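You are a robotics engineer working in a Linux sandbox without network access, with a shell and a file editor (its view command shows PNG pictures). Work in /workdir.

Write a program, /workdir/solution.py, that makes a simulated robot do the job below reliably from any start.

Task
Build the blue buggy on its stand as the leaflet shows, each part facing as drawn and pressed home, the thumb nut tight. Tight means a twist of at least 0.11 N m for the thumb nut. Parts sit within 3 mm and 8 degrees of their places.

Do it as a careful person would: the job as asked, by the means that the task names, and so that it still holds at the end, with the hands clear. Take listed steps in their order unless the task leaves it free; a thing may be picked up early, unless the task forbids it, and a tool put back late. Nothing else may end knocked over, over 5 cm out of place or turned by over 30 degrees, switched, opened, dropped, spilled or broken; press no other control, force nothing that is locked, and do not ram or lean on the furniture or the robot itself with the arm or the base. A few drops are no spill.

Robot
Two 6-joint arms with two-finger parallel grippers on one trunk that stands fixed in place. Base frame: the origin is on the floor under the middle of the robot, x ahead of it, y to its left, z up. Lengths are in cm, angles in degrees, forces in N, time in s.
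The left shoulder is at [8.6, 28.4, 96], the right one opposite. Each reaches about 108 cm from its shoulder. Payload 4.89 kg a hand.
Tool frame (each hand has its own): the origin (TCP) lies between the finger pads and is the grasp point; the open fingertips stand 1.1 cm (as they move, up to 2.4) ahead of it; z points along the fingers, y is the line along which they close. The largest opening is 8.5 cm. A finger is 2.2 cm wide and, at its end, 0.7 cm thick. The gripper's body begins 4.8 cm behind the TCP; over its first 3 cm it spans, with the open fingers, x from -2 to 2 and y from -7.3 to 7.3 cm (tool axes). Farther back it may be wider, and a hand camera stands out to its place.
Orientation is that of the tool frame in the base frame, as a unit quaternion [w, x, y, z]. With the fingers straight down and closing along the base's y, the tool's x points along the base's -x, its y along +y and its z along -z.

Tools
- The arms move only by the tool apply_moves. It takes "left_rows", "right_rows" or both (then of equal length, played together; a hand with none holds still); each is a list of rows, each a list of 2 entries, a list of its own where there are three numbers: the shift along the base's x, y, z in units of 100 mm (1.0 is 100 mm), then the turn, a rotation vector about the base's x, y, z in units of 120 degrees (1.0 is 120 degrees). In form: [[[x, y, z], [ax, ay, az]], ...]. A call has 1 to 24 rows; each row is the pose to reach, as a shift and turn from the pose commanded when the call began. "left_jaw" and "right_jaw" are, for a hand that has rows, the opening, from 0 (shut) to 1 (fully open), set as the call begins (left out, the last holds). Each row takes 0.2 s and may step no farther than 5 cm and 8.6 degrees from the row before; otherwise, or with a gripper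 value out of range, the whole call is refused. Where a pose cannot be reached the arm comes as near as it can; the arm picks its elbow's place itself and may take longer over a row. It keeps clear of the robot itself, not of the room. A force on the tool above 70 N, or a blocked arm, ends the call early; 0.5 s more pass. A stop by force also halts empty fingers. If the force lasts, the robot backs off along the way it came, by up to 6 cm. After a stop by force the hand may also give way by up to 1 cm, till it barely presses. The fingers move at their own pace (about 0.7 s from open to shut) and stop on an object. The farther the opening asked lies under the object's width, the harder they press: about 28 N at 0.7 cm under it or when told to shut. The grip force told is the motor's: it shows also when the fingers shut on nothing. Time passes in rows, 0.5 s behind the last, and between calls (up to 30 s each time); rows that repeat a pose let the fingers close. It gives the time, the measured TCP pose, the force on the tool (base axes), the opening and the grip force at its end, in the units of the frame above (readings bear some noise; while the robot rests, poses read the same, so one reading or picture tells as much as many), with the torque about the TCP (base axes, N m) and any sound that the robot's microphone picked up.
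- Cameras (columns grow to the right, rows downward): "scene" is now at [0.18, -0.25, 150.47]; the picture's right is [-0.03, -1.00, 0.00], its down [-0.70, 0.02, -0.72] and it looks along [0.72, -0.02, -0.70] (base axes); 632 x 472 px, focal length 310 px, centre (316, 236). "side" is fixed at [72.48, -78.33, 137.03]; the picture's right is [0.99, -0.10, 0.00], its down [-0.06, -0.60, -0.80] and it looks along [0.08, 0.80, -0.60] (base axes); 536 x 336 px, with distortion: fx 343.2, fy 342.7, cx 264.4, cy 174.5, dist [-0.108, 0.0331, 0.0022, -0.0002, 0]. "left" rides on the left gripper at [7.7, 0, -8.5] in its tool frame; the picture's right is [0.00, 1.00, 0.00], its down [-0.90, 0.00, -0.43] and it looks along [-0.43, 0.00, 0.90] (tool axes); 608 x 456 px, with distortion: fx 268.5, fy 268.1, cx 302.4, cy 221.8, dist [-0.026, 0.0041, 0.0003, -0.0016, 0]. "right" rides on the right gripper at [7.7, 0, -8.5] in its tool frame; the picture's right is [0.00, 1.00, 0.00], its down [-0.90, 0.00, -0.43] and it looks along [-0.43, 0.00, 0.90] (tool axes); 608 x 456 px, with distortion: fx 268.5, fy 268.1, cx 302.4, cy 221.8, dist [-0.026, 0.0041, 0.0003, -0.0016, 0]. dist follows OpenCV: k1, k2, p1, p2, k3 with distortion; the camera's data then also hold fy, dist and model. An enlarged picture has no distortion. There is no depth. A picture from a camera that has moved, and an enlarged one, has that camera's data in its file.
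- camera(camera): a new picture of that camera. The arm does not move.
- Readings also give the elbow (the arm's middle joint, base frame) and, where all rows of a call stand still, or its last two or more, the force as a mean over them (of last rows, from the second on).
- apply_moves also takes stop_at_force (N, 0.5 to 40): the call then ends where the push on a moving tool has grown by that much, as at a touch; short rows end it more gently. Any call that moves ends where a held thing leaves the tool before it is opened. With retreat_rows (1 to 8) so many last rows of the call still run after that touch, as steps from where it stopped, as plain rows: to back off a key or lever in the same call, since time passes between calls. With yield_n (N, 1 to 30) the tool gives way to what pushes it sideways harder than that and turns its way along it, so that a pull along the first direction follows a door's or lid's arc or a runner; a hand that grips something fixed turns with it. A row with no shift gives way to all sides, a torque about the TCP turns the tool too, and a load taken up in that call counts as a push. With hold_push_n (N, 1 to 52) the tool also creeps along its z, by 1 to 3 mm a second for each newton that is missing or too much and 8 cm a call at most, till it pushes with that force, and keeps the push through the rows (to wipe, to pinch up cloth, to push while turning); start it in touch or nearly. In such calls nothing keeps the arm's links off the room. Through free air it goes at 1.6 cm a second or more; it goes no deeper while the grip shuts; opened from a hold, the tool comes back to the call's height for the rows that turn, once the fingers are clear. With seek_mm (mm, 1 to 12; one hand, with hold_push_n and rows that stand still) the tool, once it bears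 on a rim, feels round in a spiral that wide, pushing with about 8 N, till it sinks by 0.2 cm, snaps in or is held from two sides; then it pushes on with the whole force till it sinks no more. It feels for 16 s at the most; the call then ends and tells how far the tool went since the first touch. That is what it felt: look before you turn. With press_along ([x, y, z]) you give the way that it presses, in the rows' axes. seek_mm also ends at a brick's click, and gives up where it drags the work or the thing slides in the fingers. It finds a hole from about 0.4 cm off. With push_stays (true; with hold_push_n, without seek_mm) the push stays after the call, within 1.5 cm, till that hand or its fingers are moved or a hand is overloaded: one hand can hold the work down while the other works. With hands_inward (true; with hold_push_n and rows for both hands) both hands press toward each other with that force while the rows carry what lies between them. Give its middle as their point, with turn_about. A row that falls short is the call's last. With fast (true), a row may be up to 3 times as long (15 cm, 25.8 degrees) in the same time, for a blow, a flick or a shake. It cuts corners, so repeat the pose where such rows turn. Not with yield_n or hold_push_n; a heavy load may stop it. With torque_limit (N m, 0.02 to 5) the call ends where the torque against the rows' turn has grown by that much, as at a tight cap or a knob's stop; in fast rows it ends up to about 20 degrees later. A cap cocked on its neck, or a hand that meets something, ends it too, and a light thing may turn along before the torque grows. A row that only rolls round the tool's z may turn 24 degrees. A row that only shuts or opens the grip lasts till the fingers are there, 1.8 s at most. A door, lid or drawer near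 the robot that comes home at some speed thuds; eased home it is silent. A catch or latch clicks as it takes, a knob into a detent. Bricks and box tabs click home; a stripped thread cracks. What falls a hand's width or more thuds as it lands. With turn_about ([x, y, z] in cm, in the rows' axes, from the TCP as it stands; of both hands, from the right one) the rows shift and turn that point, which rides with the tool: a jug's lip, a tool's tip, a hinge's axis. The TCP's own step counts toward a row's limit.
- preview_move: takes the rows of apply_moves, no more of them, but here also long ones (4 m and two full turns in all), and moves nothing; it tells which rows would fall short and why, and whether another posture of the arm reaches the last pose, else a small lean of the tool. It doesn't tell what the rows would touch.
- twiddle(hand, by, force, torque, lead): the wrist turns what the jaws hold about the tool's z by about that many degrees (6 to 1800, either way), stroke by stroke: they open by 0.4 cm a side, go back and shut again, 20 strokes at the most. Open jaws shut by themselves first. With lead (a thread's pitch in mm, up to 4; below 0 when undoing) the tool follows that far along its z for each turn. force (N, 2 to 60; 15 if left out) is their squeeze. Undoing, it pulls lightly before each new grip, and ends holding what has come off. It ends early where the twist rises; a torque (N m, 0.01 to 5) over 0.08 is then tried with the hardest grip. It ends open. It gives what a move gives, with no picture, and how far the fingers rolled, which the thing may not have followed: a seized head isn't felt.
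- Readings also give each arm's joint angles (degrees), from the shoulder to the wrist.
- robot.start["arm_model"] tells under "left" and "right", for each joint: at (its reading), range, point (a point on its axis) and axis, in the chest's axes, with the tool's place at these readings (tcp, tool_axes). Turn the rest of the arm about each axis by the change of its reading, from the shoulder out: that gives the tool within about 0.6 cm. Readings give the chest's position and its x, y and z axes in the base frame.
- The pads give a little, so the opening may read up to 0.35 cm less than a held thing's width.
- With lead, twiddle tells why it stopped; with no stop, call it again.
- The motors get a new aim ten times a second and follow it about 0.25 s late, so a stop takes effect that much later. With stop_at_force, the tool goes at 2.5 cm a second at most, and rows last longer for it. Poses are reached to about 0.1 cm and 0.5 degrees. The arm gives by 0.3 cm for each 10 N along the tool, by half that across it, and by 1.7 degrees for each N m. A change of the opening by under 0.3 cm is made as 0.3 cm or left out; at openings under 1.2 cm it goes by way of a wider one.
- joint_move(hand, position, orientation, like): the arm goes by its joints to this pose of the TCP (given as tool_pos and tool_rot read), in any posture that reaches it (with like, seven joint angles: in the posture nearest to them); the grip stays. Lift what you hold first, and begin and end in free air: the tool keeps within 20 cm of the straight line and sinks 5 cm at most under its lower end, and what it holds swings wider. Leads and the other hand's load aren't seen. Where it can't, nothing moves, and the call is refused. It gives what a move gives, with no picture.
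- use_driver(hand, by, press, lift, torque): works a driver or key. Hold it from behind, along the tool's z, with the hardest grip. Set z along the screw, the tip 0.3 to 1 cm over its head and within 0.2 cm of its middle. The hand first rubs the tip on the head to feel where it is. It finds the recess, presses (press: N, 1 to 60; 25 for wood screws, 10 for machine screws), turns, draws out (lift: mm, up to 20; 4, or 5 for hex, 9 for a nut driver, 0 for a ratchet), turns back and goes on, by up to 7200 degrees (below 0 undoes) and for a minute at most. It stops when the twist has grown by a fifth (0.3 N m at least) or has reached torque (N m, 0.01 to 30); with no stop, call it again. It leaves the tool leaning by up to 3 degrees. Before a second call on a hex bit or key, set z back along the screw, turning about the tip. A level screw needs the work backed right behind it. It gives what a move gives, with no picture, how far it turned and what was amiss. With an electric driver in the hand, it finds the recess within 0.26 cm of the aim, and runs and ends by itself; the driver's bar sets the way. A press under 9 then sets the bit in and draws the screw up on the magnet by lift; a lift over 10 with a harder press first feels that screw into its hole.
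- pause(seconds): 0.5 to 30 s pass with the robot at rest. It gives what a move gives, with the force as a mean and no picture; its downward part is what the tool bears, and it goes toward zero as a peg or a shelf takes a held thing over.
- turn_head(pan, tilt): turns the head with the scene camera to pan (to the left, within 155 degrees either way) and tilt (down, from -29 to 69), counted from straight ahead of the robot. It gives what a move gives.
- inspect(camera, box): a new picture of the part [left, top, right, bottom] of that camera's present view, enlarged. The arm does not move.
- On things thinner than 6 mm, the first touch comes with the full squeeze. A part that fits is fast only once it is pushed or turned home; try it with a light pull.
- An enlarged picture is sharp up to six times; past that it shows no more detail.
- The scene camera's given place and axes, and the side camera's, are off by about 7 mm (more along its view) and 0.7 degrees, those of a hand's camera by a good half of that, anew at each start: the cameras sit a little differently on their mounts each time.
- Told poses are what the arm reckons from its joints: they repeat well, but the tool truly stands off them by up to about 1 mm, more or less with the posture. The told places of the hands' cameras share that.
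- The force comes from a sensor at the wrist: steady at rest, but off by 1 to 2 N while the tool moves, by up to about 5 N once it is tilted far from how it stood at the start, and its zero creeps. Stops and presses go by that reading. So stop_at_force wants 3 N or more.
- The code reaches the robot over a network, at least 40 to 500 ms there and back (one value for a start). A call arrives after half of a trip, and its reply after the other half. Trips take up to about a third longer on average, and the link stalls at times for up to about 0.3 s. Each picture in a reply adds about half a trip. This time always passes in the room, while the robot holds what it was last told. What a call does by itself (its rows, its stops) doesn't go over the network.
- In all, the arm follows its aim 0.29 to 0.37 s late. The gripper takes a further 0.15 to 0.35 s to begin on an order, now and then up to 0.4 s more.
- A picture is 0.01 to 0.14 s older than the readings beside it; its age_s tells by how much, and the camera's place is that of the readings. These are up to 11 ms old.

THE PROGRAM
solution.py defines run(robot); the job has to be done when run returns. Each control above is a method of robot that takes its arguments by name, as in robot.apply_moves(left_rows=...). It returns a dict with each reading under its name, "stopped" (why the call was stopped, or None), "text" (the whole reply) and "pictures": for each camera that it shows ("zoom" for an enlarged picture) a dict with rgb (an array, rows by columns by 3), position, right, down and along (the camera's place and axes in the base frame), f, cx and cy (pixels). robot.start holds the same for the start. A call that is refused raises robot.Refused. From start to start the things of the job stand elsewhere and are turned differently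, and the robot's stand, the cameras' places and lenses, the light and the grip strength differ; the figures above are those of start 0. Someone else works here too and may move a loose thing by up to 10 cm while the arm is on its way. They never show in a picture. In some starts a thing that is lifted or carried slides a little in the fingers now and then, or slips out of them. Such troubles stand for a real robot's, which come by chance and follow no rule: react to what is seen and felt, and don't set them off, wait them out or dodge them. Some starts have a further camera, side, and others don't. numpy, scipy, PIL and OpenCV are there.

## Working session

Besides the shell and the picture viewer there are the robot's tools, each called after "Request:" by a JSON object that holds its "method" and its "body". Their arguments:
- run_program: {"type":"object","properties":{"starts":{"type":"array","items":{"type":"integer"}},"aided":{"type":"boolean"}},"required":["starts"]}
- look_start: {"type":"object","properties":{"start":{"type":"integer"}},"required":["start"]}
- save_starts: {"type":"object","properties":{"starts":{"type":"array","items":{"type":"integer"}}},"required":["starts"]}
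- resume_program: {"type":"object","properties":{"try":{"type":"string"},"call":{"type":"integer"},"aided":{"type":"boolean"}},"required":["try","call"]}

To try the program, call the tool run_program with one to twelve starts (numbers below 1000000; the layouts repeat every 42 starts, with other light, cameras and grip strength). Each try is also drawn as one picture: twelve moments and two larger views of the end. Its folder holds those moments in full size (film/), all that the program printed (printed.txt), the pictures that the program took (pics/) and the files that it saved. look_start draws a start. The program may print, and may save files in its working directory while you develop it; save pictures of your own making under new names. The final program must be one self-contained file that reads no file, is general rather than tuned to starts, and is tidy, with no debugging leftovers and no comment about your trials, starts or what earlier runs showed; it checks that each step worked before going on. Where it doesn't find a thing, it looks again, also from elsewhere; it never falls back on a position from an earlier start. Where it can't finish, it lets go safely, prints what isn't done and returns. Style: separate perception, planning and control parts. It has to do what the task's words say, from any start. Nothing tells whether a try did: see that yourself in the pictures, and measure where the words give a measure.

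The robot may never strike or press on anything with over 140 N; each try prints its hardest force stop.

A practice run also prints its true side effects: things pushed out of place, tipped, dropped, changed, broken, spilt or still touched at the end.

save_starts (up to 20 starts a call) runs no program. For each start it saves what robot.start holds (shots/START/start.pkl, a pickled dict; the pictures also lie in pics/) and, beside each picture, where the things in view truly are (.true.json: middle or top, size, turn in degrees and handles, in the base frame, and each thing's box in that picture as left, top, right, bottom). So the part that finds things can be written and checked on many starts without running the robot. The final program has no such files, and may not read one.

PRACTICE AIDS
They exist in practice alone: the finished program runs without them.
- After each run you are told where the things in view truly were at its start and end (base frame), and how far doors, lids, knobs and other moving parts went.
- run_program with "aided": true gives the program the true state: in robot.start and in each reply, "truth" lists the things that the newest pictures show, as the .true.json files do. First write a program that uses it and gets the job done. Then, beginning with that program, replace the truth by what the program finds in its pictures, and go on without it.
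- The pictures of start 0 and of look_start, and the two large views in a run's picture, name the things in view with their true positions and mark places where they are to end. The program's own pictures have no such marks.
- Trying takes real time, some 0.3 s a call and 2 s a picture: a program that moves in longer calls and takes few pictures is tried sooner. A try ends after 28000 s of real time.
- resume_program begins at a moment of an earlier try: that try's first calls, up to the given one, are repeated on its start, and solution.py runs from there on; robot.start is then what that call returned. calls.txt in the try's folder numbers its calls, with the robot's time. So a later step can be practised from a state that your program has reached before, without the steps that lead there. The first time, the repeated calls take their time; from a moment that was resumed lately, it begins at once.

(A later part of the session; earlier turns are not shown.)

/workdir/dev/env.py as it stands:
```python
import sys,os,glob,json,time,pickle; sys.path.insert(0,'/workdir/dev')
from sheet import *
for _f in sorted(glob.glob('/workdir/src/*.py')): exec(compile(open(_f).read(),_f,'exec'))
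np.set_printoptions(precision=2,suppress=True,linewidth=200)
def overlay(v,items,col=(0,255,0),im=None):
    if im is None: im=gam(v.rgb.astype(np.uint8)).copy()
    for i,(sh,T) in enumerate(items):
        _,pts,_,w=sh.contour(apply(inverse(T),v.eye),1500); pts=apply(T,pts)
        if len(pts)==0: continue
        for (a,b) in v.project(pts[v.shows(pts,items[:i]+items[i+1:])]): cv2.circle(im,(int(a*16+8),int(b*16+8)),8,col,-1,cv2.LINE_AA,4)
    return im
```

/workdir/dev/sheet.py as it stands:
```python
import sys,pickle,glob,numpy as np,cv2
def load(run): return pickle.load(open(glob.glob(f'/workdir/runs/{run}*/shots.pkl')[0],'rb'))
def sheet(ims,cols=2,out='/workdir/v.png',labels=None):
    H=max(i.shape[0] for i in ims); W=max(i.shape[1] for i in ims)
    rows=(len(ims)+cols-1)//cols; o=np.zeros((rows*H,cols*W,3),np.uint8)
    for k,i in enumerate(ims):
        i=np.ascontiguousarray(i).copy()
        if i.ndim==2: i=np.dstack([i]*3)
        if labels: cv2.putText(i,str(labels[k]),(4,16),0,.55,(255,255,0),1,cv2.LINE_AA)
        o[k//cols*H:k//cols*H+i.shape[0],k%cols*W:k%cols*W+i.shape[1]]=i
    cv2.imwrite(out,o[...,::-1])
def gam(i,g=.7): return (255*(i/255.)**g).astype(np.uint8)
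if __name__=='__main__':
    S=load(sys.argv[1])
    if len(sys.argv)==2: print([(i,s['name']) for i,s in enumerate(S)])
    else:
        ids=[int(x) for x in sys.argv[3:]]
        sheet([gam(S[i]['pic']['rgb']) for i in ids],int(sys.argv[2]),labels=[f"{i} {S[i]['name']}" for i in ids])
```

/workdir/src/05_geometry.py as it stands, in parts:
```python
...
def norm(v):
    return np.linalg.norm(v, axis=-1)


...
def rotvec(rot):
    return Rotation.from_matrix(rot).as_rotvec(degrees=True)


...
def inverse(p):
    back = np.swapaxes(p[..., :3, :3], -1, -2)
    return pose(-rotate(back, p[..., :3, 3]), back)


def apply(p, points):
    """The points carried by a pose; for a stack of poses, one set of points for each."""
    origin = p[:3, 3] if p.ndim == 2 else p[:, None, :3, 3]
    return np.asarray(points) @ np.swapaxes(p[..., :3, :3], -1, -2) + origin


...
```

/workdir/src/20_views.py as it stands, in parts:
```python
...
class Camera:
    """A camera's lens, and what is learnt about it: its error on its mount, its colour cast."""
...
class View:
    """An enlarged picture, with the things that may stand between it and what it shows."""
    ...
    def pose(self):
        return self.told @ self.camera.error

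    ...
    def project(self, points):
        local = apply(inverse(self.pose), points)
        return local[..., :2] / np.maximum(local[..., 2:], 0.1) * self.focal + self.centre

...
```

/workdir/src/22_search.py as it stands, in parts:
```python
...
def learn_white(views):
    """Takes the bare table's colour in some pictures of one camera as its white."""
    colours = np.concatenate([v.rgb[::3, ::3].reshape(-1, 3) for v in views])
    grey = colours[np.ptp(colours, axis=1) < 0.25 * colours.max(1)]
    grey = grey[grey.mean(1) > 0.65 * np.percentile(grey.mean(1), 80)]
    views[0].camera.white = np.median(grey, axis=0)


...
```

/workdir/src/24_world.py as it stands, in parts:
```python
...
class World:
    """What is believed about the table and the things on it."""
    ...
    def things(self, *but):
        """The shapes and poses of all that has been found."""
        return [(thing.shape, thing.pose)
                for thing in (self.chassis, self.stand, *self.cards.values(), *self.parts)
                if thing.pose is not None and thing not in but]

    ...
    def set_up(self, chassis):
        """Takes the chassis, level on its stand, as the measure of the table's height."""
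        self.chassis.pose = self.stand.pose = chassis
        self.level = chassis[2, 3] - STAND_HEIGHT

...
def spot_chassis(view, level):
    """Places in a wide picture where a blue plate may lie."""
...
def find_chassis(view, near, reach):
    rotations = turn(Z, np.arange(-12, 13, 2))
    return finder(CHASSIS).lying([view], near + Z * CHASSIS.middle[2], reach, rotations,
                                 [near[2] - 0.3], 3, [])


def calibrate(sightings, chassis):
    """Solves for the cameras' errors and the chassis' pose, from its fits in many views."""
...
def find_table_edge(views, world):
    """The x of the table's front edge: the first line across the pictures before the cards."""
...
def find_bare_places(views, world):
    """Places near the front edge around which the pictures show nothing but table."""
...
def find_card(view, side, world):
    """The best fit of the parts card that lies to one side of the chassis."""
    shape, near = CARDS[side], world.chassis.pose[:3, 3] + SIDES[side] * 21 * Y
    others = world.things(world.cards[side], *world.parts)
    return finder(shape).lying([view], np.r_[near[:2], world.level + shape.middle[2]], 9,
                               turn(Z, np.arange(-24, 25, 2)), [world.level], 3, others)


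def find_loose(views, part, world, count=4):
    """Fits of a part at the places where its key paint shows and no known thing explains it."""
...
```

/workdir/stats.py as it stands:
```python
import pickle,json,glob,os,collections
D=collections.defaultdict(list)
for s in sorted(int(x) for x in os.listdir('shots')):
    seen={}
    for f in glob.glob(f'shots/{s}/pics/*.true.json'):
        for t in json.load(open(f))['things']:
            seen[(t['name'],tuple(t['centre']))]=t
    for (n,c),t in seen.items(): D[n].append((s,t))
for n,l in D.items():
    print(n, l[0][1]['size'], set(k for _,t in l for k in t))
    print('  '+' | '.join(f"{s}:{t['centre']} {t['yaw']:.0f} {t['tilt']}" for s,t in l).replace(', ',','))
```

View /workdir/start0/pics/000_scene.png

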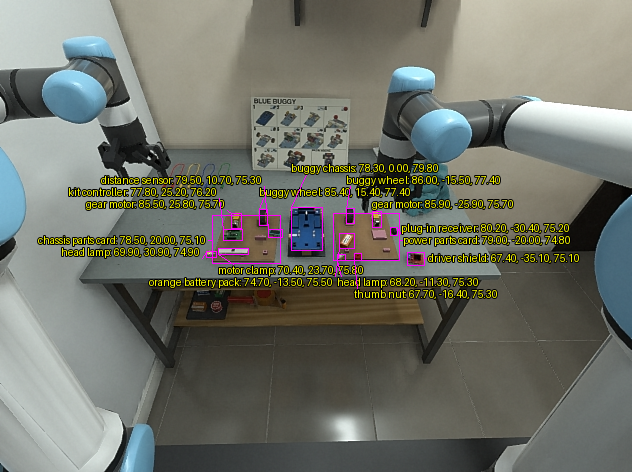

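```bash
cd /workdir && for r in 002_start0 004_start0 009_start0 010_start6; do echo $r; ls runs/$r | head -20; python3 dev/sheet.py $r 2>/dev/null | head -c 1500; echo; done; python3 stats.py | head -60
```

```text
002_start0
calls.txt
film
film.png
pics
printed.txt
solution.py

004_start0
calls.txt
film
film.png
pics
printed.txt
shots.pkl
solution.py
[(0, 'chassis_top'), (1, 'chassis_top72'), (2, 'chassis_top79'), (3, 'chassis_top86'), (4, 'chassis_front72'), (5, 'chassis_front79'), (6, 'chassis_front86'), (7, 'chassis_side72'), (8, 'chassis_side79'), (9, 'chassis_side86'), (10, 'leaf')]

009_start0
calls.txt
film
film.png
pics
printed.txt
shots.pkl
solution.py
[(0, 'scene'), (1, 'C'), (2, 'L'), (3, 'R'), (4, 'ch_100_15'), (5, 'ch_30_35'), (6, 'ch_10_0'), (7, 'ch_-50_20'), (8, 'motor_80_10'), (9, 'motor_20_10'), (10, 'motor_-40_10'), (11, 'wheel_-40_10'), (12, 'wheel_20_10'), (13, 'wheel_80_10'), (14, 'lamp_80_10'), (15, 'lamp_20_10'), (16, 'lamp_-40_10'), (17, 'nut_-40_10'), (18, 'nut_20_10'), (19, 'nut_80_10'), (20, 'pack_80_10'), (21, 'pack_20_10'), (22, 'pack_-40_10'), (23, 'shield_-40_10'), (24, 'shield_20_10'), (25, 'shield_80_10'), (26, 'receiver_80_10'), (27, 'receiver_20_10'), (28, 'receiver_-40_10'), (29, 'card_60_10'), (30, 'card_0_10'), (31, 'ch_-100_15'), (32, 'ch_-30_35'), (33, 'ch_-10_0'), (34, 'ch_50_20'), (35, 'motor_-80_10'), (36, 'motor_-20_10'), (37, 'motor_40_10'), (38, 'clamp_40_10'), (39, 'clamp_-20_10'), (40, 'clamp_-80_10'), (41, 'wheel_-80_10'), (42, 'wheel_-20_10'), (43, 'wheel_40_10'), (44, 'lamp_40_10'), (45, 'lamp_-20_10'), (46, 'lamp_-80_10'), (47, 'controller_-80_10'), (48, 'controller_-20_10'), (49, 'controller_40_10'), (50, 'sensor_40_10'), (51, 'sensor_-20_10'), (52, 'sensor_-80_10'), (53, 'card_-60_10'), (54, 'card_0_10')]

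010_start6
calls.txt
film
film.png
pics
printed.txt
shots.pkl
solution.py
[(0, 'scene'), (1, 'C'), (2, 'L'), (3, 'R'), (4, 'ch_100_15'), (5, 'ch_30_35'), (6, 'ch_10_0'), (7, 'ch_-50_20'), (8, 'motor_80_10'), (9, 'motor_20_10'), (10, 'motor_-40_10'), (11, 'wheel_-40_10'), (12, 'wheel_20_10'), (13, 'wheel_80_10'), (14, 'lamp_80_10'), (15, 'lamp_20_10'), (16, 'lamp_-40_10'), (17, 'nut_-40_10'), (18, 'nut_20_10'), (19, 'nut_80_10'), (20, 'pack_80_10'), (21, 'pack_20_10'), (22, 'pack_-40_10'), (23, 'shield_-40_10'), (24, 'shield_20_10'), (25, 'shield_80_10'), (26, 'receiver_80_10'), (27, 'receiver_20_10'), (28, 'receiver_-40_10'), (29, 'card_60_10'), (30, 'card_0_10'), (31, 'ch_-100_15'), (32, 'ch_-30_35'), (33, 'ch_-10_0'), (34, 'ch_50_20'), (35, 'motor_-80_10'), (36, 'motor_-20_10'), (37, 'motor_40_10'), (38, 'clamp_40_10'), (39, 'clamp_-20_10'), (40, 'clamp_-80_10'), (41, 'wheel_-80_10'), (42, 'wheel_-20_10'), (43, 'wheel_40_10'), (44, 'lamp_40_10'), (45, 'lamp_-20_10'), (46, 'lamp_-80_10'), (47, 'controller_-80_10'), (48, 'controller_-20_10'), (49, 'controller_40_10'), (50, 'sensor_40_10'), (51, 'sensor_-20_10'), (52, 'sensor_-80_10'), (53, 'card_-60_10'), (54, 'card_0_10')]

gear motor [2.2, 6.4, 3.2] {'size', 'yaw', 'box', 'foot_top_z', 'name', 'centre', 'tilt'}
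  0:[85.5,25.8,75.7] 174 90 | 0:[85.9,-25.9,75.7] 2 90 | 1:[85.9,25.9,75.7] 175 90 | 1:[86.2,-25.8,75.7] 3 90 | 2:[89.2,30.3,75.7] 176 90 | 2:[90.9,-20.9,75.7] 5 90 | 3:[85.2,20.3,75.7] 171 90 | 3:[85.9,-30.9,75.7] 4 90 | 4:[85.2,20.5,75.7] 173 90 | 4:[85.9,-30.9,75.7] 3 90 | 5:[90.7,24.5,75.7] 167 90 | 5:[90.9,-25.9,75.7] 2 90 | 6:[85.9,30.1,75.7] 169 90 | 6:[88.9,-22.2,75.7] -4 90 | 7:[83.9,25.3,75.7] 177 90 | 7:[85.9,-25.9,75.7] 3 90 | 8:[87.5,26.0,75.7] 172 90 | 8:[85.9,-25.9,75.7] 4 90 | 9:[88.0,35.3,75.7] 165 90 | 9:[85.9,-15.9,75.7] 1 90 | 10:[90.5,30.3,75.7] 177 90 | 10:[90.9,-20.9,75.7] 3 90 | 11:[88.4,31.3,75.7] 169 90 | 11:[90.9,-20.9,75.7] 2 90 | 12:[86.6,26.6,75.7] 175 90 | 12:[85.9,-25.9,75.7] 5 90 | 13:[89.2,30.7,75.7] 180 90 | 13:[90.9,-20.9,75.7] 3 90 | 14:[87.0,25.8,75.7] 166 90 | 14:[87.3,-26.0,75.7] 3 90 | 15:[85.9,20.3,75.7] 172 90 | 15:[85.9,-30.9,75.7] 1 90 | 16:[86.3,20.0,75.7] 176 90 | 16:[84.7,-31.0,75.7] 12 90 | 17:[84.4,36.8,75.7] -179 90 | 17:[85.9,-15.9,75.7] 4 90 | 18:[87.0,26.9,75.7] 172 90 | 18:[85.9,-25.9,75.7] 5 90 | 19:[87.7,25.9,75.7] 166 90 | 19:[87.9,-27.0,75.7] -1 90 | 20:[86.3,19.8,75.7] 177 90 | 20:[85.9,-30.9,75.7] 2 90 | 21:[87.2,25.7,75.7] 165 90 | 21:[85.9,-25.9,75.7] 5 90 | 22:[90.9,20.9,75.7] 174 90 | 22:[90.9,-30.9,75.7] 2 90 | 23:[86.0,25.5,75.7] 172 90 | 23:[85.9,-25.9,75.7] 4 90 | 24:[87.1,26.4,75.7] 172 90 | 24:[85.9,-25.9,75.7] 4 90 | 25:[86.8,26.9,75.7] 174 90 | 25:[85.9,-25.9,75.7] 2 90 | 26:[91.4,31.2,75.7] 172 90 | 26:[90.9,-20.9,75.7] 5 90 | 27:[83.0,24.6,75.7] 178 90 | 27:[85.8,-26.0,75.7] 3 90
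motor clamp [9.4, 2.0, 0.8] {'size', 'yaw', 'box', 'foot_top_z', 'name', 'centre', 'tilt'}
  0:[70.4,23.7,75.8] -91 0 | 1:[70.8,23.5,75.8] -90 0 | 2:[74.2,27.6,75.8] -89 0 | 3:[70.0,18.9,75.8] -94 0 | 4:[70.1,18.4,75.8] -91 0 | 5:[75.5,24.2,75.8] -98 0 | 6:[70.6,29.2,75.8] -96 0 | 7:[68.9,22.4,75.8] -88 0 | 8:[72.3,24.5,75.8] -93 0 | 9:[72.8,35.5,75.8] -100 0 | 10:[75.5,27.3,75.8] -88 0 | 11:[73.1,30.5,75.8] -96 0 | 12:[71.5,24.2,75.8] -90 0 | 13:[74.4,26.9,75.8] -85 0 | 14:[71.7,25.7,75.8] -99 0 | 15:[70.7,18.6,75.8] -93 0 | 16:[71.3,17.5,75.8] -89 0 | 17:[69.7,33.0,75.8] -84 0 | 18:[71.8,25.2,75.8] -93 0 | 19:[72.4,25.7,75.8] -98 0 | 20:[71.3,16.9,75.8] -88 0 | 21:[71.9,26.0,75.8] -100 0 | 22:[75.8,18.5,75.8] -90 0 | 23:[70.8,23.8,75.8] -93 0 | 24:[72.0,24.7,75.8] -93 0 | 25:[71.6,24.7,75.8] -91 0 | 26:[76.2,29.5,75.8] -93 0 | 27:[68.0,21.5,75.8] -87 0
buggy wheel [5.6, 5.6, 2.2] {'size', 'yaw', 'box', 'foot_top_z', 'name', 'centre', 'tilt'}
  0:[85.4,15.4,77.4] 4 90 | 0:[86.0,-15.5,77.4] 4 90 | 1:[86.0,15.5,77.4] 5 90 | 1:[86.2,-15.4,77.4] 5 90 | 2:[89.6,19.9,77.4] 6 90 | 2:[91.0,-10.5,77.4] 5 90 | 3:[84.7,9.9,77.4] 1 90 | 3:[86.0,-20.5,77.4] 4 90 | 4:[85.2,10.1,77.4] 4 90 | 4:[86.0,-20.5,77.4] 4 90 | 5:[89.4,14.2,77.4] -3 90 | 5:[91.0,-15.5,77.4] 4 90 | 6:[85.0,19.7,77.4] -1 90 | 6:[90.2,-11.9,77.4] -3 90 | 7:[84.3,14.9,77.4] 6 90 | 7:[86.0,-15.5,77.4] 4 90 | 8:[87.0,15.6,77.4] 1 90 | 8:[86.0,-15.5,77.4] 4 90 | 9:[86.4,25.0,77.4] -5 90 | 9:[86.0,-5.5,77.4] 4 90 | 10:[91.1,19.9,77.4] 7 90 | 10:[91.0,-10.5,77.4] 4 90 | 11:[87.4,20.9,77.4] -1 90 | 11:[91.0,-10.5,77.4] 4 90 | 12:[86.7,16.2,77.4] 4 90 | 12:[86.0,-15.5,77.4] 5 90 | 13:[90.3,20.4,77.4] 10 90 | 13:[91.0,-10.5,77.4] 4 90 | 14:[85.6,15.5,77.4] -4 90 | 14:[87.4,-15.6,77.4] 4 90 | 15:[85.6,9.9,77.4] 2 90 | 15:[86.0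,-20.5,77.4] 4 90 | 16:[86.5,9.6,77.4] 5 90 | 16:[83.4,-20.6,77.4] 12 90 | 17:[85.6,26.5,77.4] 10 90 | 17:[86.0,-5.5,77.4] 4 90 | 18:[86.6,16.5,77.4] 2 90 | 18:[86.0,-15.5,77.4] 5 90 | 19:[86.3,15.6,77.4] -4 90 | 19:[89.0,-16.7,77.4] -1 90 | 20:[86.8,9.5,77.4] 7 90 | 20:[86.0,-20.5,77.4] 4 90 | 21:[85.4,15.4,77.4] -6 90 | 21:[86.0,-15.5,77.4] 4 90 | 22:[91.0,10.5,77.4] 5 90 | 22:[91.0,-20.5,77.4] 4 90 | 23:[85.6,15.1,77.4] 2 90 | 23:[86.0,-15.5,77.4] 4 90 | 24:[86.8,16.1,77.4] 2 90 | 24:[86.0,-15.5,77.4] 4 90 | 25:[86.7,16.5,77.4] 4 90 | 25:[86.0,-15.5,77.4] 4 90 | 26:[91.0,20.8,77.4] 2 90 | 26:[91.0,-10.5,77.4] 5 90 | 27:[83.5,14.2,77.4] 7 90 | 27:[86.0,-15.6,77.4] 4 90
head lamp [1.6, 1.7, 2.8] {'size', 'yaw', 'box', 'foot_top_z', 'name', 'centre', 'tilt'}
  0:[69.9,30.9,74.9] -2 93 | 0:[68.2,-11.3,75.3] -56 79 | 1:[91.3,12.0,74.8] 20 94 | 1:[65.5,-13.3,74.7] 108 79 | 2:[77.9,17.3,75.3] 92 79 | 2:[83.5,-8.0,75.3] 33 79 | 3:[64.4,17.2,74.7] 138 79 | 3:[68.8,-20.5,75.3] -179 79 | 4:[89.4,24.4,75.3] 170 79 | 4:[75.1,-13.5,74.7] 14 79 | 5:[93.8,18.6,75.3] -36 79 | 5:[80.9,-15.6,75.3] 19 79 | 6:[63.6,21.6,74.7] 59 79 | 6:[90.7,-4.9,74.8] 121 84 | 7:[70.9,11.1,75.3] 43 79 | 7:[66.4,-17.4,74.7] -152 68 | 8:[69.1,12.2,75.3] 34 79 | 8:[68.8,-8.2,74.9] 96 90 | 9:[90.4,39.9,75.0] -53 90 | 9:[91.7,-9.8,74.9] 14 68 | 10:[91.4,36.3,74.7] 96 79 | 10:[77.4,-4.5,75.1] 94 120 | 11:[73.7,19.3,75.3] 60 79 | 11:[73.9,-3.1,74.7] 86 79 | 12:[88.3,11.4,75.3] 153 79 | 12:[86.3,-19.4,75.3] 73 79 | 13:[95.8,17.3,74.9] -160 90 | 13:[75.9,-15.7,75.3] -69 79 | 14:[69.6,10.8,74.7] -14 79 | 14:[67.9,-12.7,74.7] -75 79 | 15:[66.4,22.3,74.9] -151 82 | 15:[66.3,-23.5,75.4] -106 133 | 16:[67.4,5.3,75.0] 172 107 | 16:[84.2,-16.9,75.3] -77 79 | 17:[71.5,40.5,74.7] 6 79 | 17:[83.1,-11.0,75.3] -96 79 | 18:[89.8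,20.6,75.3] 42 79 | 18:[91.7,-20.4,74.7] 131 81 | 19:[93.0,15.3,74.7] -16 79 | 19:[76.4,-8.8,74.7] 9 79 | 20:[66.7,4.8,74.7] -72 79 | 20:[77.9,-13.7,74.7] 155 79 | 21:[86.0,32.5,74.7] 145 79 | 21:[66.4,-14.9,74.8] -178 74 | 22:[96.8,20.1,74.7] 89 79 | 22:[71.5,-16.7,74.8] 153 94 | 23:[77.4,32.6,74.7] 151 79 | 23:[92.5,-15.9,74.7] 5 79 | 24:[71.9,10.2,74.7] 142 79 | 24:[86.4,-21.1,75.3] 123 79 | 25:[87.1,10.0,74.9] 131 92 | 25:[65.7,-15.1,74.7] -101 79 | 26:[97.2,35.4,74.7] 78 79 | 26:[75.2,-10.4,75.3] -177 79 | 27:[65.9,9.2,75.3] -167 79 | 27:[70.2,-20.6,75.3] -84 79
thumb nut [2.4, 2.4, 1.5] {'size', 'yaw', 'box', 'foot_top_z', 'name', 'centre', 'tilt'}
  0:[67.7,-16.4,75.3] 20 0 | 1:[79.6,-19.6,75.3] 127 0 | 2:[79.4,-9.4,75.3] 101 0 | 3:[91.2,-14.9,74.8] 151 4 | 4:[66.4,-20.4,75.0] 23 44 | 5:[87.7,-19.5,75.3] -98 0 | 6:[85.6,-5.1,75.1] 100 52 | 7:[74.4,-8.1,75.1] -3 90 | 8:[76.9,-21.1,75.3] 14 0 | 9:[72.1,-1.2,75.3] 91 0 | 10:[94.5,-4.4,75.1] 141 50 | 11:[94.4,-14.4,75.3] 96 0 | 12:[78.0,-9.2,74.8] 167 4 | 13:[82.6,-16.2,75.3] -83 0 | 14:[90.4,-9.4,74.8] 93 4 | 15:[89.9,-15.5,75.3] 39 0 | 16:[70.3,-22.6,75.3] -177 0 | 17:[66.0,0.4,74.7] 173 0 | 18:[66.3,-10.4,74.7] 164 0 | 19:[77.5,-13.7,75.3] -90 0 | 20:[67.8,-24.0,75.3] 138 0 | 21:[77.7,-13.3,75.3] -40 0 | 22:[84.9,-22.9,75.3] -40 0 | 23:[88.8,-11.6,75.3] -96 0 | 24:[73.9,-13.0,75.3] -62 0 | 25:[72.7,-13.5,75.3] -53 0 | 26:[71.7,-14.8,74.8] -176 4 | 27:[74.4,-18.1,75.3] 174 0
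orange battery pack [5.6, 1.9, 2.8] {'size', 'yaw', 'box', 'foot_top_z', 'name', 'centre', 'tilt'}
  0:[74.7,-13.5,75.5] 152 90 | 1:[76.2,-13.3,75.5] 159 90 | 2:[96.7,-15.5,75.4] -139 85 | 3:[80.7,-24.7,75.5] -88 90 | 4:[78.5,-20.2,76.0] -90 0 | 5:[78.9,-9.1,75.4] -167 102 | 6:[78.6,-10.0,75.5] 106 90 | 7:[78.5,-15.2,76.0] -90 0 | 8:[67.6,-18.4,75.5] -168 90 | 9:[80.8,-0.5,75.5] 32 90 | 10:[82.9,-12.1,75.5] 47 90 | 11:[93.9,-4.6,75.5] 168 106 | 12:[76.2,-19.5,75.5] 115 90 | 13:[78.7,-4.3,75.4] 3 73 | 14:[73.3,-16.9,75.5] -4 90 | 15:[77.4,-16.7,75.5] -117 90 | 16:[87.1,-24.5,75.5] -4 90 | 17:[76.5,-8.3,75.5] -90 90 | 18:[75.2,-18.4,75.5] -90 90 | 19:[81.4,-20.5,75.5] 158 90 | 20:[68.3,-17.6,75.5] 85 90 | 21:[86.9,-20.2,75.5] -169 90 | 22:[90.8,-16.1,75.5] 12 90 | 23:[78.2,-18.6,75.5] -17 90 | 24:[66.5,-14.7,75.4] 128 83 | 25:[91.8,-11.2,75.4] 20 93 | 26:[92.0,-16.2,75.5] -3 90 | 27:[78.5,-15.2,76.0] -91 0
kit controller [5.8, 4.2, 1.0] {'size', 'yaw', 'box', 'foot_top_z', 'name', 'centre', 'tilt'}
  0:[77.8,25.2,76.2] -91 0 | 1:[78.2,25.1,76.2] -90 0 | 2:[81.6,29.3,76.2] -89 0 | 3:[77.5,20.0,76.2] -94 0 | 4:[77.5,19.8,76.2] -91 0 | 5:[83.0,24.8,76.2] -98 0 | 6:[78.1,30.1,76.2] -96 0 | 7:[76.2,24.2,76.2] -88 0 | 8:[79.8,25.6,76.2] -93 0 | 9:[80.3,35.8,76.2] -100 0 | 10:[82.9,29.2,76.2] -88 0 | 11:[80.6,31.3,76.2] -96 0 | 12:[78.9,25.8,76.2] -90 0 | 13:[81.7,29.2,76.2] -85 0 | 14:[79.3,26.2,76.2] -99 0 | 15:[78.2,19.8,76.2] -93 0 | 16:[78.6,19.1,76.2] -89 0 | 17:[76.9,35.3,76.2] -84 0 | 18:[79.3,26.5,76.2] -93 0 | 19:[80.0,26.2,76.2] -98 0 | 20:[78.6,18.8,76.2] -88 0 | 21:[79.5,26.3,76.2] -100 0 | 22:[83.2,20.1,76.2] -90 0 | 23:[78.3,25.1,76.2] -93 0 | 24:[79.4,26.0,76.2] -93 0 | 25:[79.1,26.2,76.2] -91 0 | 26:[83.7,30.8,76.2] -93 0 | 27:[75.3,23.5,76.2] -87 0
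driver shield [5.2, 4.2, 2.1] {'size', 'yaw', 'box', 'foot_top_z', 'name', 'centre', 'tilt'}
  0:[67.4,-35.1,75.1] 78 0 | 1:[77.3,-31.9,75.1] -100 0 | 2:[82.7,-31.0,75.1] 18 0 | 3:[70.5,-37.2,75.1] -114 0 | 4:[79.2,-40.0,75.1] 167 0 | 5:[77.3,-32.8,75.1] -53 0 | 6:[87.8,-28.1,75.3] -77 9 | 7:[75.1,-34.8,75.1] -172 0 | 8:[83.4,-34.6,75.1] -21 0 | 9:[89.4,-22.1,75.3] 172 9 | 10:[100.5,-20.5,75.1] -135 0 | 11:[73.9,-26.4,75.1] 82 0 | 12:[76.6,-32.1,75.3] 136 9 | 13:[100.7,-18.1,75.1] -51 0 | 14:[68.7,-35.0,75.1] 68 0 | 15:[77.2,-36.1,75.3] 0 9 | 16:[96.1,-27.5,75.1] -86 0 | 17:[95.1,-19.4,75.1] -156 0 | 18:[66.2,-28.0,75.4] 0 12 | 19:[87.5,-32.5,75.3] -169 9 | 20:[77.5,-37.7,75.1] -117 0 | 21:[66.1,-32.1,75.1] -90 0 | 22:[83.2,-30.2,76.1] -90 0 | 23:[71.9,-30.5,75.3] 5 9 | 24:[77.5,-31.1,75.3] -2 9 | 25:[90.8,-32.3,75.1] -74 0 | 26:[88.4,-27.8,75.1] -89 0 | 27:[95.5,-25.3,75.1] 138 0
distance sensor [4.5, 1.5, 3.0] {'size', 'yaw', 'box', 'foot_top_z', 'name', 'centre', 'tilt'}
  0:[79.5,10.7,75.3] -103 90 | 1:[75.7,13.7,75.5] -82 100 | 2:[87.6,23.7,75.3] 165 90 | 3:[76.4,10.5,76.6] -94 2 | 4:[76.9,10.3,76.6] -91 2 | 5:[82.5,15.6,75.5] 87 100 | 6:[76.1,18.7,75.8] 12 116 | 7:[85.0,9.8,75.3] 163 90 | 8:[80.1,13.6,75.3] -130 90 | 9:[77.9,28.6,75.7] -176 110 | 10:[81.0,15.7,75.3] -167 90 | 11:[87.7,26.0,75.3] -152 90 | 12:[76.0,13.0,75.6] 41 94 | 13:[83.6,23.1,75.3] -162 90 | 14:[78.8,12.0,75.3] -75 90 | 15:[77.3,10.2,76.6] -93 2 | 16:[76.3,5.5,75.3] -174 90 | 17:[79.1,22.8,75.3] -142 90 | 18:[84.6,9.7,74.8] -170 43 | 19:[77.9,14.4,75.7] 28 107 | 20:[78.5,9.2,76.6] -88 2 | 21:[77.5,14.0,75.5] 47 100 | 22:[87.9,4.2,74.7] 11 90 | 23:[83.4,11.4,75.3] -176 90 | 24:[76.4,18.1,75.4] 68 72 | 25:[78.9,12.0,75.3] 120 90 | 26:[80.5,17.6,75.3] -30 90 | 27:[75.3,11.7,75.7] 7 109
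plug-in receiver [2.6, 1.4, 2.4] {'size', 'yaw', 'box', 'foot_top_z', 'name', 'centre', 'tilt'}
  0:[80.2,-30.4,75.2] 0 118 | 1:[87.9,-33.6,74.7] 8 90 | 2:[75.1,-31.3,74.7] 126 90 | 3:[91.2,-37.6,74.7] -124 90 | 4:[65.9,-35.0,74.7] 130 90 | 5:[86.7,-33.8,74.7] 105 90 | 6:[68.0,-31.0,74.7] 158 90 | 7:[92.0,-25.3,74.7] 55 90 | 8:[89.4,-31.8,74.7] 86 90 | 9:[69.0,-23.7,74.7] -177 90 | 10:[71.4,-22.4,74.7] -74 90 | 11:[92.3,-27.0,74.7] -171 90 | 12:[66.9,-32.3,74.7] 105 90 | 13:[84.1,-26.9,74.7] -69 90 | 14:[84.7,-31.5,75.0] -137 80 | 15:[69.5,-37.7,74.7] -166 90 | 16:[80.9,-27.1,75.3] -72 90 | 17:[73.2,-14.7,75.3] -136 90 | 18:[90.9,-32.7,74.7] -132 90 | 19:[77.3,-32.0,74.7] 125 90 | 20:[67.0,-37.5,74.7] -130 90 | 21:[91.4,-33.0,74.7] -173 90 | 22:[97.1,-37.4,74.7] 140 90 | 23:[80.9,-32.2,74.7] 77 90 | 24:[72.8,-23.5,75.3] 16 90 | 25:[92.3,-25.1,74.7] -117 90 | 26:[99.1,-25.3,74.7] 162 90 | 27:[72.0,-28.7,75.3] 44 90
power parts card [20.0, 23.0, 1.7] {'size', 'yaw', 'box', 'foot_top_z', 'name', 'centre', 'tilt'}
  0:[79.0,-20.0,74.8] -90 0 | 1:[79.3,-20.0,74.8] -89 0 | 3:[79.0,-25.0,74.8] -90 0 | 4:[79.0,-25.0,74.8] -90 0 | 5:[84.0,-20.0,74.8] -90 0 | 7:[79.0,-20.0,74.8] -90 0 | 8:[79.0,-20.0,74.8] -90 0 | 9:[79.0,-10.0,74.8] -90 0 | 10:[84.0,-15.0,74.8] -90 0 | 11:[84.0,-15.0,74.8] -90 0 | 12:[79.0,-20.0,74.8] -90 0 | 13:[84.0,-15.0,74.8] -90 0 | 14:[80.4,-20.1,74.8] -90 0 | 15:[79.0,-25.0,74.8] -90 0 | 16:[77.1,-26.1,74.8] -82 0 | 17:[79.0,-10.0,74.8] -90 0 | 18:[79.0,-20.0,74.8] -90 0 | 20:[79.0,-25.0,74.8] -90 0 | 21:[79.0,-20.0,74.8] -90 0 | 23:[79.0,-20.0,74.8] -90 0 | 24:[79.0,-20.0,74.8] -90 0 | 25:[79.0,-20.0,74.8] -90 0 | 27:[79.0,-20.0,74.8] -91 0
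buggy chassis [10.0, 20.0, 5.7] {'size', 'yaw', 'box', 'foot_top_z', 'name', 'centre', 'tilt'}
  0:[78.3,0.0,79.8] -90 0 | 1:[78.3,0.0,79.8] -90 0 | 3:[78.3,-5.0,79.8] -90 0 | 4:[78.3,-5.0,79.8] -90 0 | 5:[83.3,0.0,79.8] -90 0 | 6:[78.3,5.0,79.8] -90 0 | 7:[78.3,0.0,79.8] -90 0 | 8:[78.3,0.0,79.8] -90 0 | 9:[78.3,10.0,79.8] -90 0 | 11:[83.3,5.0,79.8] -90 0 | 12:[78.3,0.0,79.8] -90 0 | 13:[83.3,5.0,79.8] -90 0 | 14:[78.3,0.0,79.8] -90 0 | 15:[78.3,-5.0,79.8] -90 0 | 16:[78.3,-5.0,79.8] -90 0 | 17:[78.3,10.0,79.8] -90 0 | 18:[78.3,0.0,79.8] -90 0 | 19:[78.3,0.0,79.8] -90 0 | 20:[78.3,-5.0,79.8] -90 0 | 21:[78.3,0.0,79.8] -90 0 | 23:[78.3,0.0,79.8] -90 0 | 24:[78.3,0.0,79.8] -90 0 | 26:[83.3,5.0,79.8] -90 0 | 27:[78.3,0.0,79.8] -90 0
chassis parts card [20.0, 23.0, 2.2] {'size', 'yaw', 'box', 'foot_top_z', 'name', 'centre', 'tilt'}
  0:[78.5,20.0,75.1] -91 0 | 1:[79.0,20.0,75.1] -90 0 | 2:[82.5,24.3,75.1] -89 0 | 4:[78.2,14.7,75.1] -91 0 | 6:[78.4,24.9,75.1] -96 0 | 8:[80.3,20.5,75.1] -93 0 | 9:[80.2,30.6,75.1] -100 0 | 10:[83.9,24.1,75.1] -88 0 | 11:[80.9,26.1,75.1] -96 0 | 12:[79.7,20.7,75.1] -90 0 | 13:[82.9,24.2,75.1] -85 0 | 15:[78.8,14.7,75.1] -93 0 | 16:[79.5,14.1,75.1] -89 0 | 17:[78.2,30.3,75.1] -84 0 | 18:[79.8,21.3,75.1] -93 0 | 19:[80.0,21.1,75.1] -98 0 | 20:[79.6,13.7,75.1] -88 0 | 22:[84.0,15.0,75.1] -90 0 | 23:[78.9,19.9,75.1] -93 0 | 26:[84.2,25.6,75.1] -93 0 | 27:[76.4,18.4,75.1] -87 0
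build stand [12.4, 20.4, 5.1] {'size', 'yaw', 'box', 'foot_top_z', 'name', 'centre', 'tilt'}
  3:[79.0,-5.0,76.5] -90 0 | 7:[79.0,0.0,76.5] -90 0 | 14:[79.0,0.0,76.5] -90 0 | 21:[79.0,0.0,76.5] -90 0 | 24:[79.0,0.0,76.5] -90 0
```

```bash
cd /workdir && ls runs/002_start0/pics runs/004_start0/pics | head -80; python3 dev/sheet.py 004_start0 1 10; cp v.png v1.png; python3 dev/sheet.py 009_start0 2 29 53 5 32
```

```text
runs/002_start0/pics:
000_left.json
000_left.png
000_right.json
000_right.png
000_scene.json
000_scene.png
000_side.json
000_side.png
001_zoom.json
001_zoom.png
002_zoom.json
002_zoom.png
003_zoom.json
003_zoom.png
004_zoom.json
004_zoom.png
005_zoom.json
005_zoom.png
006_zoom.json
006_zoom.png
007_zoom.json
007_zoom.png
008_zoom.json
008_zoom.png
009_zoom.json
009_zoom.png
010_zoom.json
010_zoom.png

runs/004_start0/pics:
000_left.json
000_left.png
000_right.json
000_right.png
000_scene.json
000_scene.png
000_side.json
000_side.png
003_zoom.json
003_zoom.png
006_zoom.json
006_zoom.png
008_zoom.json
008_zoom.png
010_zoom.json
010_zoom.png
013_zoom.json
013_zoom.png
015_zoom.json
015_zoom.png
017_zoom.json
017_zoom.png
020_zoom.json
020_zoom.png
022_zoom.json
022_zoom.png
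024_zoom.json
024_zoom.png
028_right.json
028_right.png
```

View /workdir/v1.png

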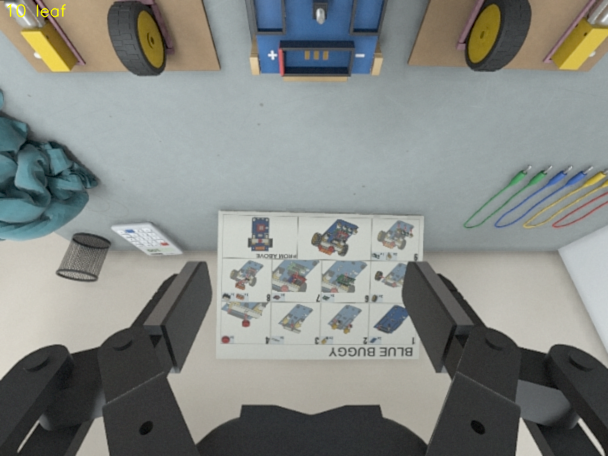

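View /workdir/v.png

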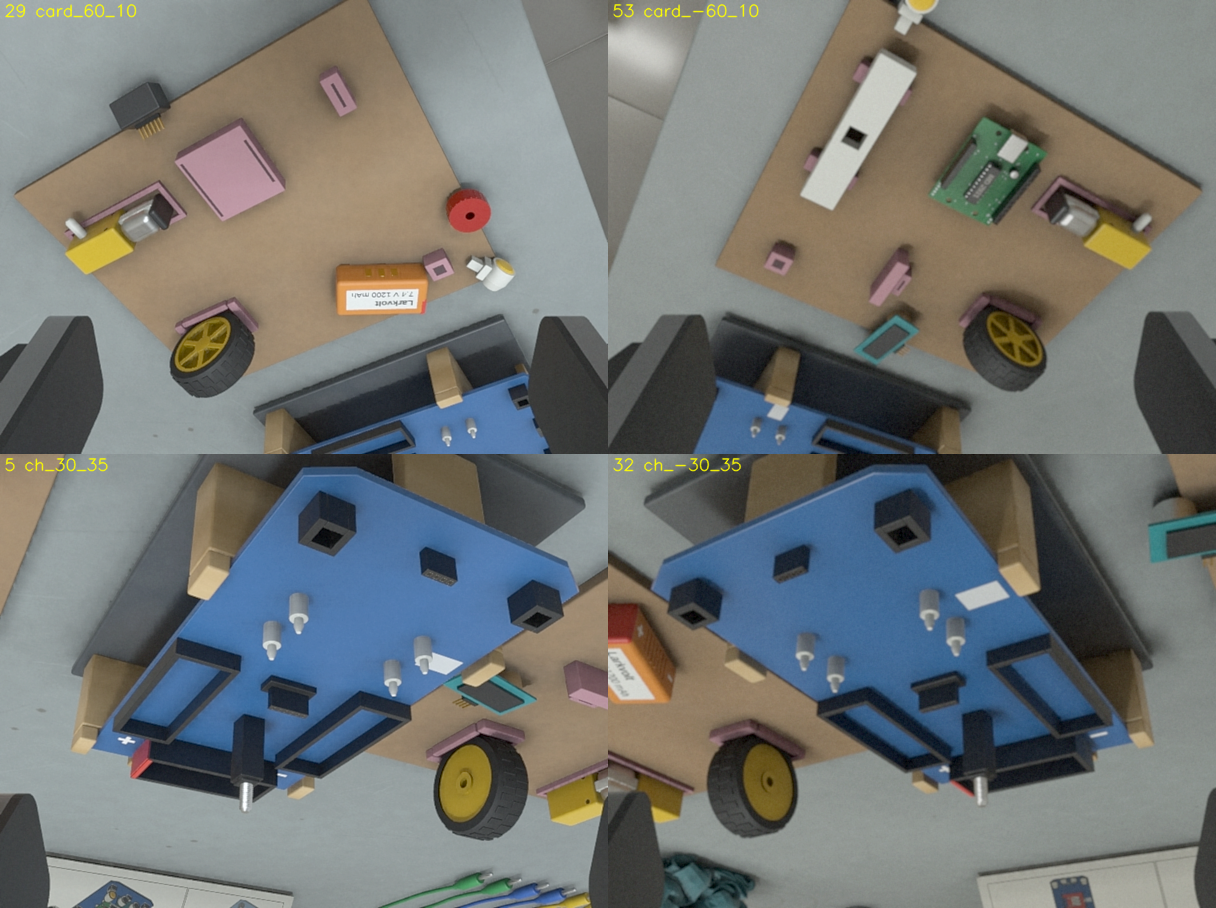

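```bash
cd /workdir && python3 -c "
import cv2,sys
sys.path.insert(0,'dev')
from sheet import *
ims=[cv2.imread(f'runs/002_start0/pics/{i:03d}_zoom.png')[...,::-1] for i in range(1,11)]
print([i.shape for i in ims])
sheet([cv2.resize(i,None,fx=.5,fy=.5,interpolation=cv2.INTER_AREA) for i in ims],4,labels=list(range(1,11)))
"; ls runs/005_start4/pics | wc -l; python3 dev/sheet.py 005_start4 | head -c 1200
```

```text
[(472, 632, 3), (472, 632, 3), (472, 632, 3), (472, 632, 3), (472, 632, 3), (472, 632, 3), (472, 632, 3), (332, 536, 3), (332, 536, 3), (332, 536, 3)]
104
[(0, 'ch-6_0_20'), (1, 'ch0_0_20'), (2, 'ch7_0_20'), (3, 'ch-6_90_20'), (4, 'ch0_90_20'), (5, 'ch7_90_20'), (6, 'ch-6_175_-25'), (7, 'ch0_175_-25'), (8, 'ch7_175_-25'), (9, 'ch_175_-25'), (10, 'ch_90_30'), (11, 'ch_0_30'), (12, 'motor_90_20'), (13, 'motor_0_20'), (14, 'wheel_175_-25'), (15, 'wheel_90_20'), (16, 'wheel_0_20'), (17, 'lamp_175_-25'), (18, 'lamp_90_20'), (19, 'lamp_0_20'), (20, 'nut_175_-25'), (21, 'nut_90_20'), (22, 'nut_0_20'), (23, 'pack_175_-25'), (24, 'pack_90_20'), (25, 'pack_0_20'), (26, 'shield_90_20'), (27, 'shield_0_20'), (28, 'receiver_90_20'), (29, 'receiver_0_20'), (30, 'card_175_-25'), (31, 'card_0_20'), (32, 'motorL_-90_20'), (33, 'motorL_0_20'), (34, 'clampL_-90_20'), (35, 'clampL_0_20'), (36, 'wheelL_175_-25'), (37, 'wheelL_-90_20'), (38, 'wheelL_0_20'), (39, 'lampL_-90_20'), (40, 'lampL_0_20'), (41, 'controllerL_-90_20'), (42, 'controllerL_0_20'), (43, 'sensorL_175_-25'), (44, 'sensorL_-90_20'), (45, 'sensorL_0_20'), (46, 'cardL_175_-25'), (47, 'cardL_0_20')]
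```

View /workdir/v.png

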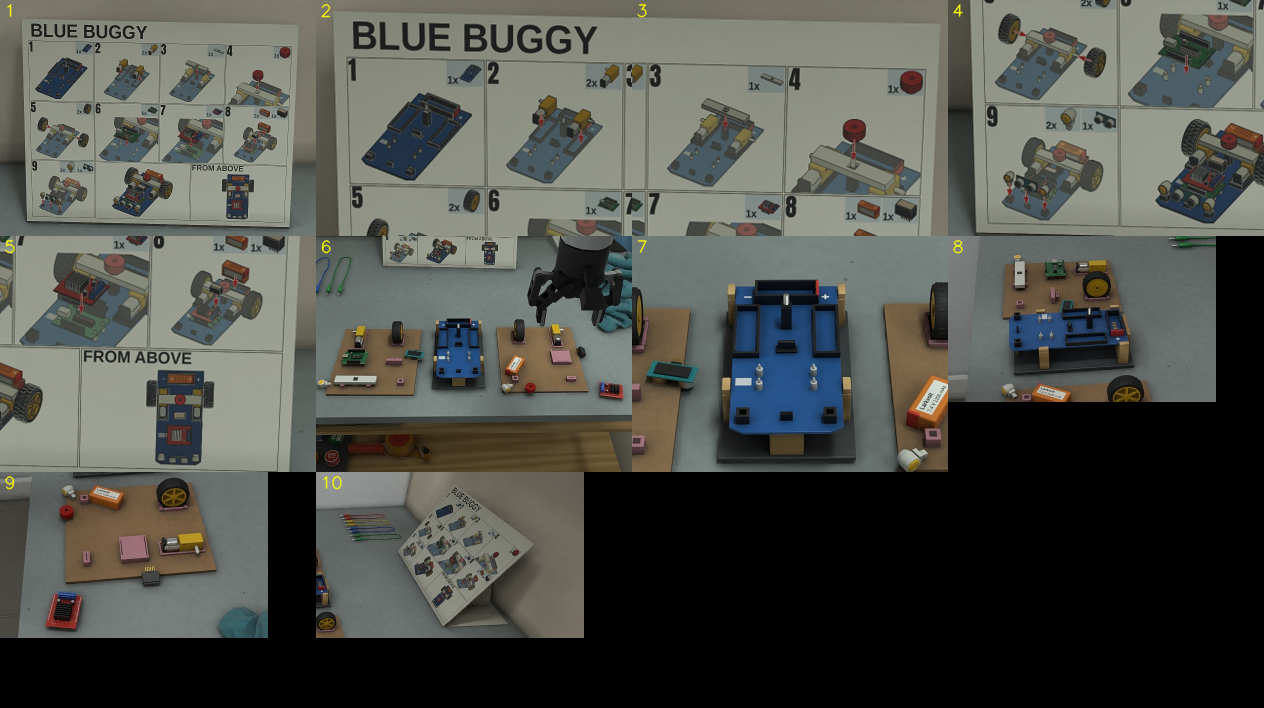

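```bash
cd /workdir && cat > dev/s1.py <<'EOF'
from env import *
import sys
NAMES={'motor':'gear motor','clamp':'motor clamp','nut':'thumb nut','wheel':'buggy wheel','controller':'kit controller','shield':'driver shield','pack':'orange battery pack','receiver':'plug-in receiver','sensor':'distance sensor','lamp':'head lamp'}
ims=[]
for run in sys.argv[1:]:
    S=load(run); t0=time.time()
    cam=Camera(S[0]['pic']); V=[View(s['pic'],cam) for s in S[:4]]
    learn_white(V[1:]); w=World()
    print(run,'white',cam.white,'spots',spot_chassis(V[0],w.level))
    near=spot_chassis(V[0],w.level)[0]
    f=find_chassis(V[1],near,4); print('chassis',f.pose[:3,3],f.edges,f.paint,time.time()-t0)
    ch,errs=pickle.load(open(f'dev/cal_{run}.pkl','rb'))
    ch2=calibrate([(V[1],f)],f.pose)
    cam.error=inverse(V[1].told)@ch@inverse(f.pose)@V[1].told
    w.set_up(ch)
    w.edge=find_table_edge(V[1:],w); print('edge',w.edge-ch[0,3], 'level',w.level)
    for side,v in(('left',V[2]),('right',V[3])):
        f=find_card(v,side,w); w.cards[side].pose=f.pose; print(side,f.pose[:3,3],rotvec(f.pose[:3,:3]),f.edges,f.paint,time.time()-t0)
    w.bare_places=find_bare_places(V[1:],w); print('bare',len(w.bare_places))
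    for p in w.parts:
        if p.slot.holder is not None: p.pose=w.cards[p.slot.side].pose@p.slot.holder
    T=S[0]['truth']
    for p in w.parts:
        if p.slot.holder is None:
            v=V[2] if p.slot.side=='left' else V[3]
            fits=find_loose([v],p,w); p.pose=fits[0].pose
            tr=[t['centre'] for t in T if t['name']==NAMES[p.slot.name.split()[-1]]]
            print(p.slot.name,[f'{f.edges:.2f}+{f.paint:.2f} d={min(norm(np.array(tr)-apply(f.pose,p.shape.middle))):.1f}' for f in fits],'%.1f'%(time.time()-t0))
    for v in V[2:]:
        im=overlay(v,w.things())
        for a,b in v.project(np.c_[w.bare_places,[w.level]*len(w.bare_places)]): cv2.circle(im,(int(a),int(b)),1,(255,0,0),-1)
        ims.append(im)
sheet(ims[:4],2)
EOF
python3 dev/s1.py 009_start0 010_start6 2>&1 | tail -40
```

```text
numpy/_core/fromnumeric.py:3860: RuntimeWarning: Mean of empty slice.
  return _methods._mean(a, axis=axis, dtype=dtype,
numpy/_core/_methods.py:136: RuntimeWarning: invalid value encountered in divide
  ret = um.true_divide(
009_start0 white [124. 136. 131.] spots [array([77. ,  1. , 78.7]), array([108. ,  43. ,  78.7])]
chassis [77.27  0.81 79.77] 0.7208447819700438 0.7452139312128339 0.5360403060913086
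edge -13.099999999999994 level 74.00683685866609
left [78.22 19.95 74.01] [-0.3  -1.05 -1.33] 0.4714697983219242 0.6340767956088315 0.8881511688232422
right [ 79.02 -20.1   73.96] [0.09 0.05 0.1 ] 0.6267980004285152 0.7895031197391724 1.3196148872375488
bare 216
thumb nut ['0.83+0.81 d=0.3', '0.63+0.76 d=17.9', '0.59+0.73 d=17.8', '0.47+0.71 d=19.6'] 2.8
driver shield ['0.66+0.63 d=0.3', '0.41+0.10 d=23.5'] 4.3
battery pack ['0.64+0.83 d=0.5'] 5.3
receiver ['0.52+0.73 d=1.5', '0.59+0.55 d=20.6', '0.52+0.46 d=16.2', '0.50+0.30 d=10.7'] 7.2
distance sensor ['0.71+0.77 d=1.1', '0.45+0.60 d=1.4'] 9.1
right lamp ['0.71+0.64 d=0.5', '0.04+0.16 d=26.3', '0.08+0.11 d=21.5', '0.08+0.09 d=23.8'] 10.8
left lamp ['0.60+0.88 d=11.3', '0.63+0.80 d=6.1', '0.66+0.42 d=0.4'] 12.3
010_start6 white [132. 136. 137.] spots [array([78. ,  4. , 78.7]), array([108. ,  45. ,  78.7])]
chassis [79.31  4.14 78.5 ] 0.7008764031712724 0.7417601850006376 0.18410420417785645
edge -13.099999999999994 level 73.99176932803694
left [78.46 24.92 73.82] [-0.08  0.26 -5.67] 0.5382161699318756 0.6169715404536731 0.5274384021759033
right [ 82.91 -15.6   73.85] [-0.12  0.18 -6.84] 0.6445255421446016 0.8048287677371807 0.8616888523101807
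bare 280
thumb nut ['0.77+0.75 d=0.4', '0.62+0.84 d=21.5', '0.55+0.63 d=23.3', '0.55+0.22 d=8.1'] 2.1
driver shield ['0.65+0.57 d=1.5', '0.46+0.03 d=21.2'] 2.8
battery pack ['0.66+0.72 d=0.6'] 3.1
receiver ['0.78+0.64 d=0.4', '0.54+0.56 d=31.7', '0.54+0.49 d=22.2', '0.52+0.39 d=21.0'] 4.5
distance sensor ['0.71+0.76 d=0.8'] 5.0
right lamp ['0.65+0.56 d=0.8', '0.25+0.06 d=33.7', '0.19+0.09 d=29.0'] 6.3
left lamp ['0.55+0.26 d=15.5', '0.53+0.02 d=19.2', '0.52+0.01 d=19.7', '0.30+0.15 d=26.2'] 7.6
```

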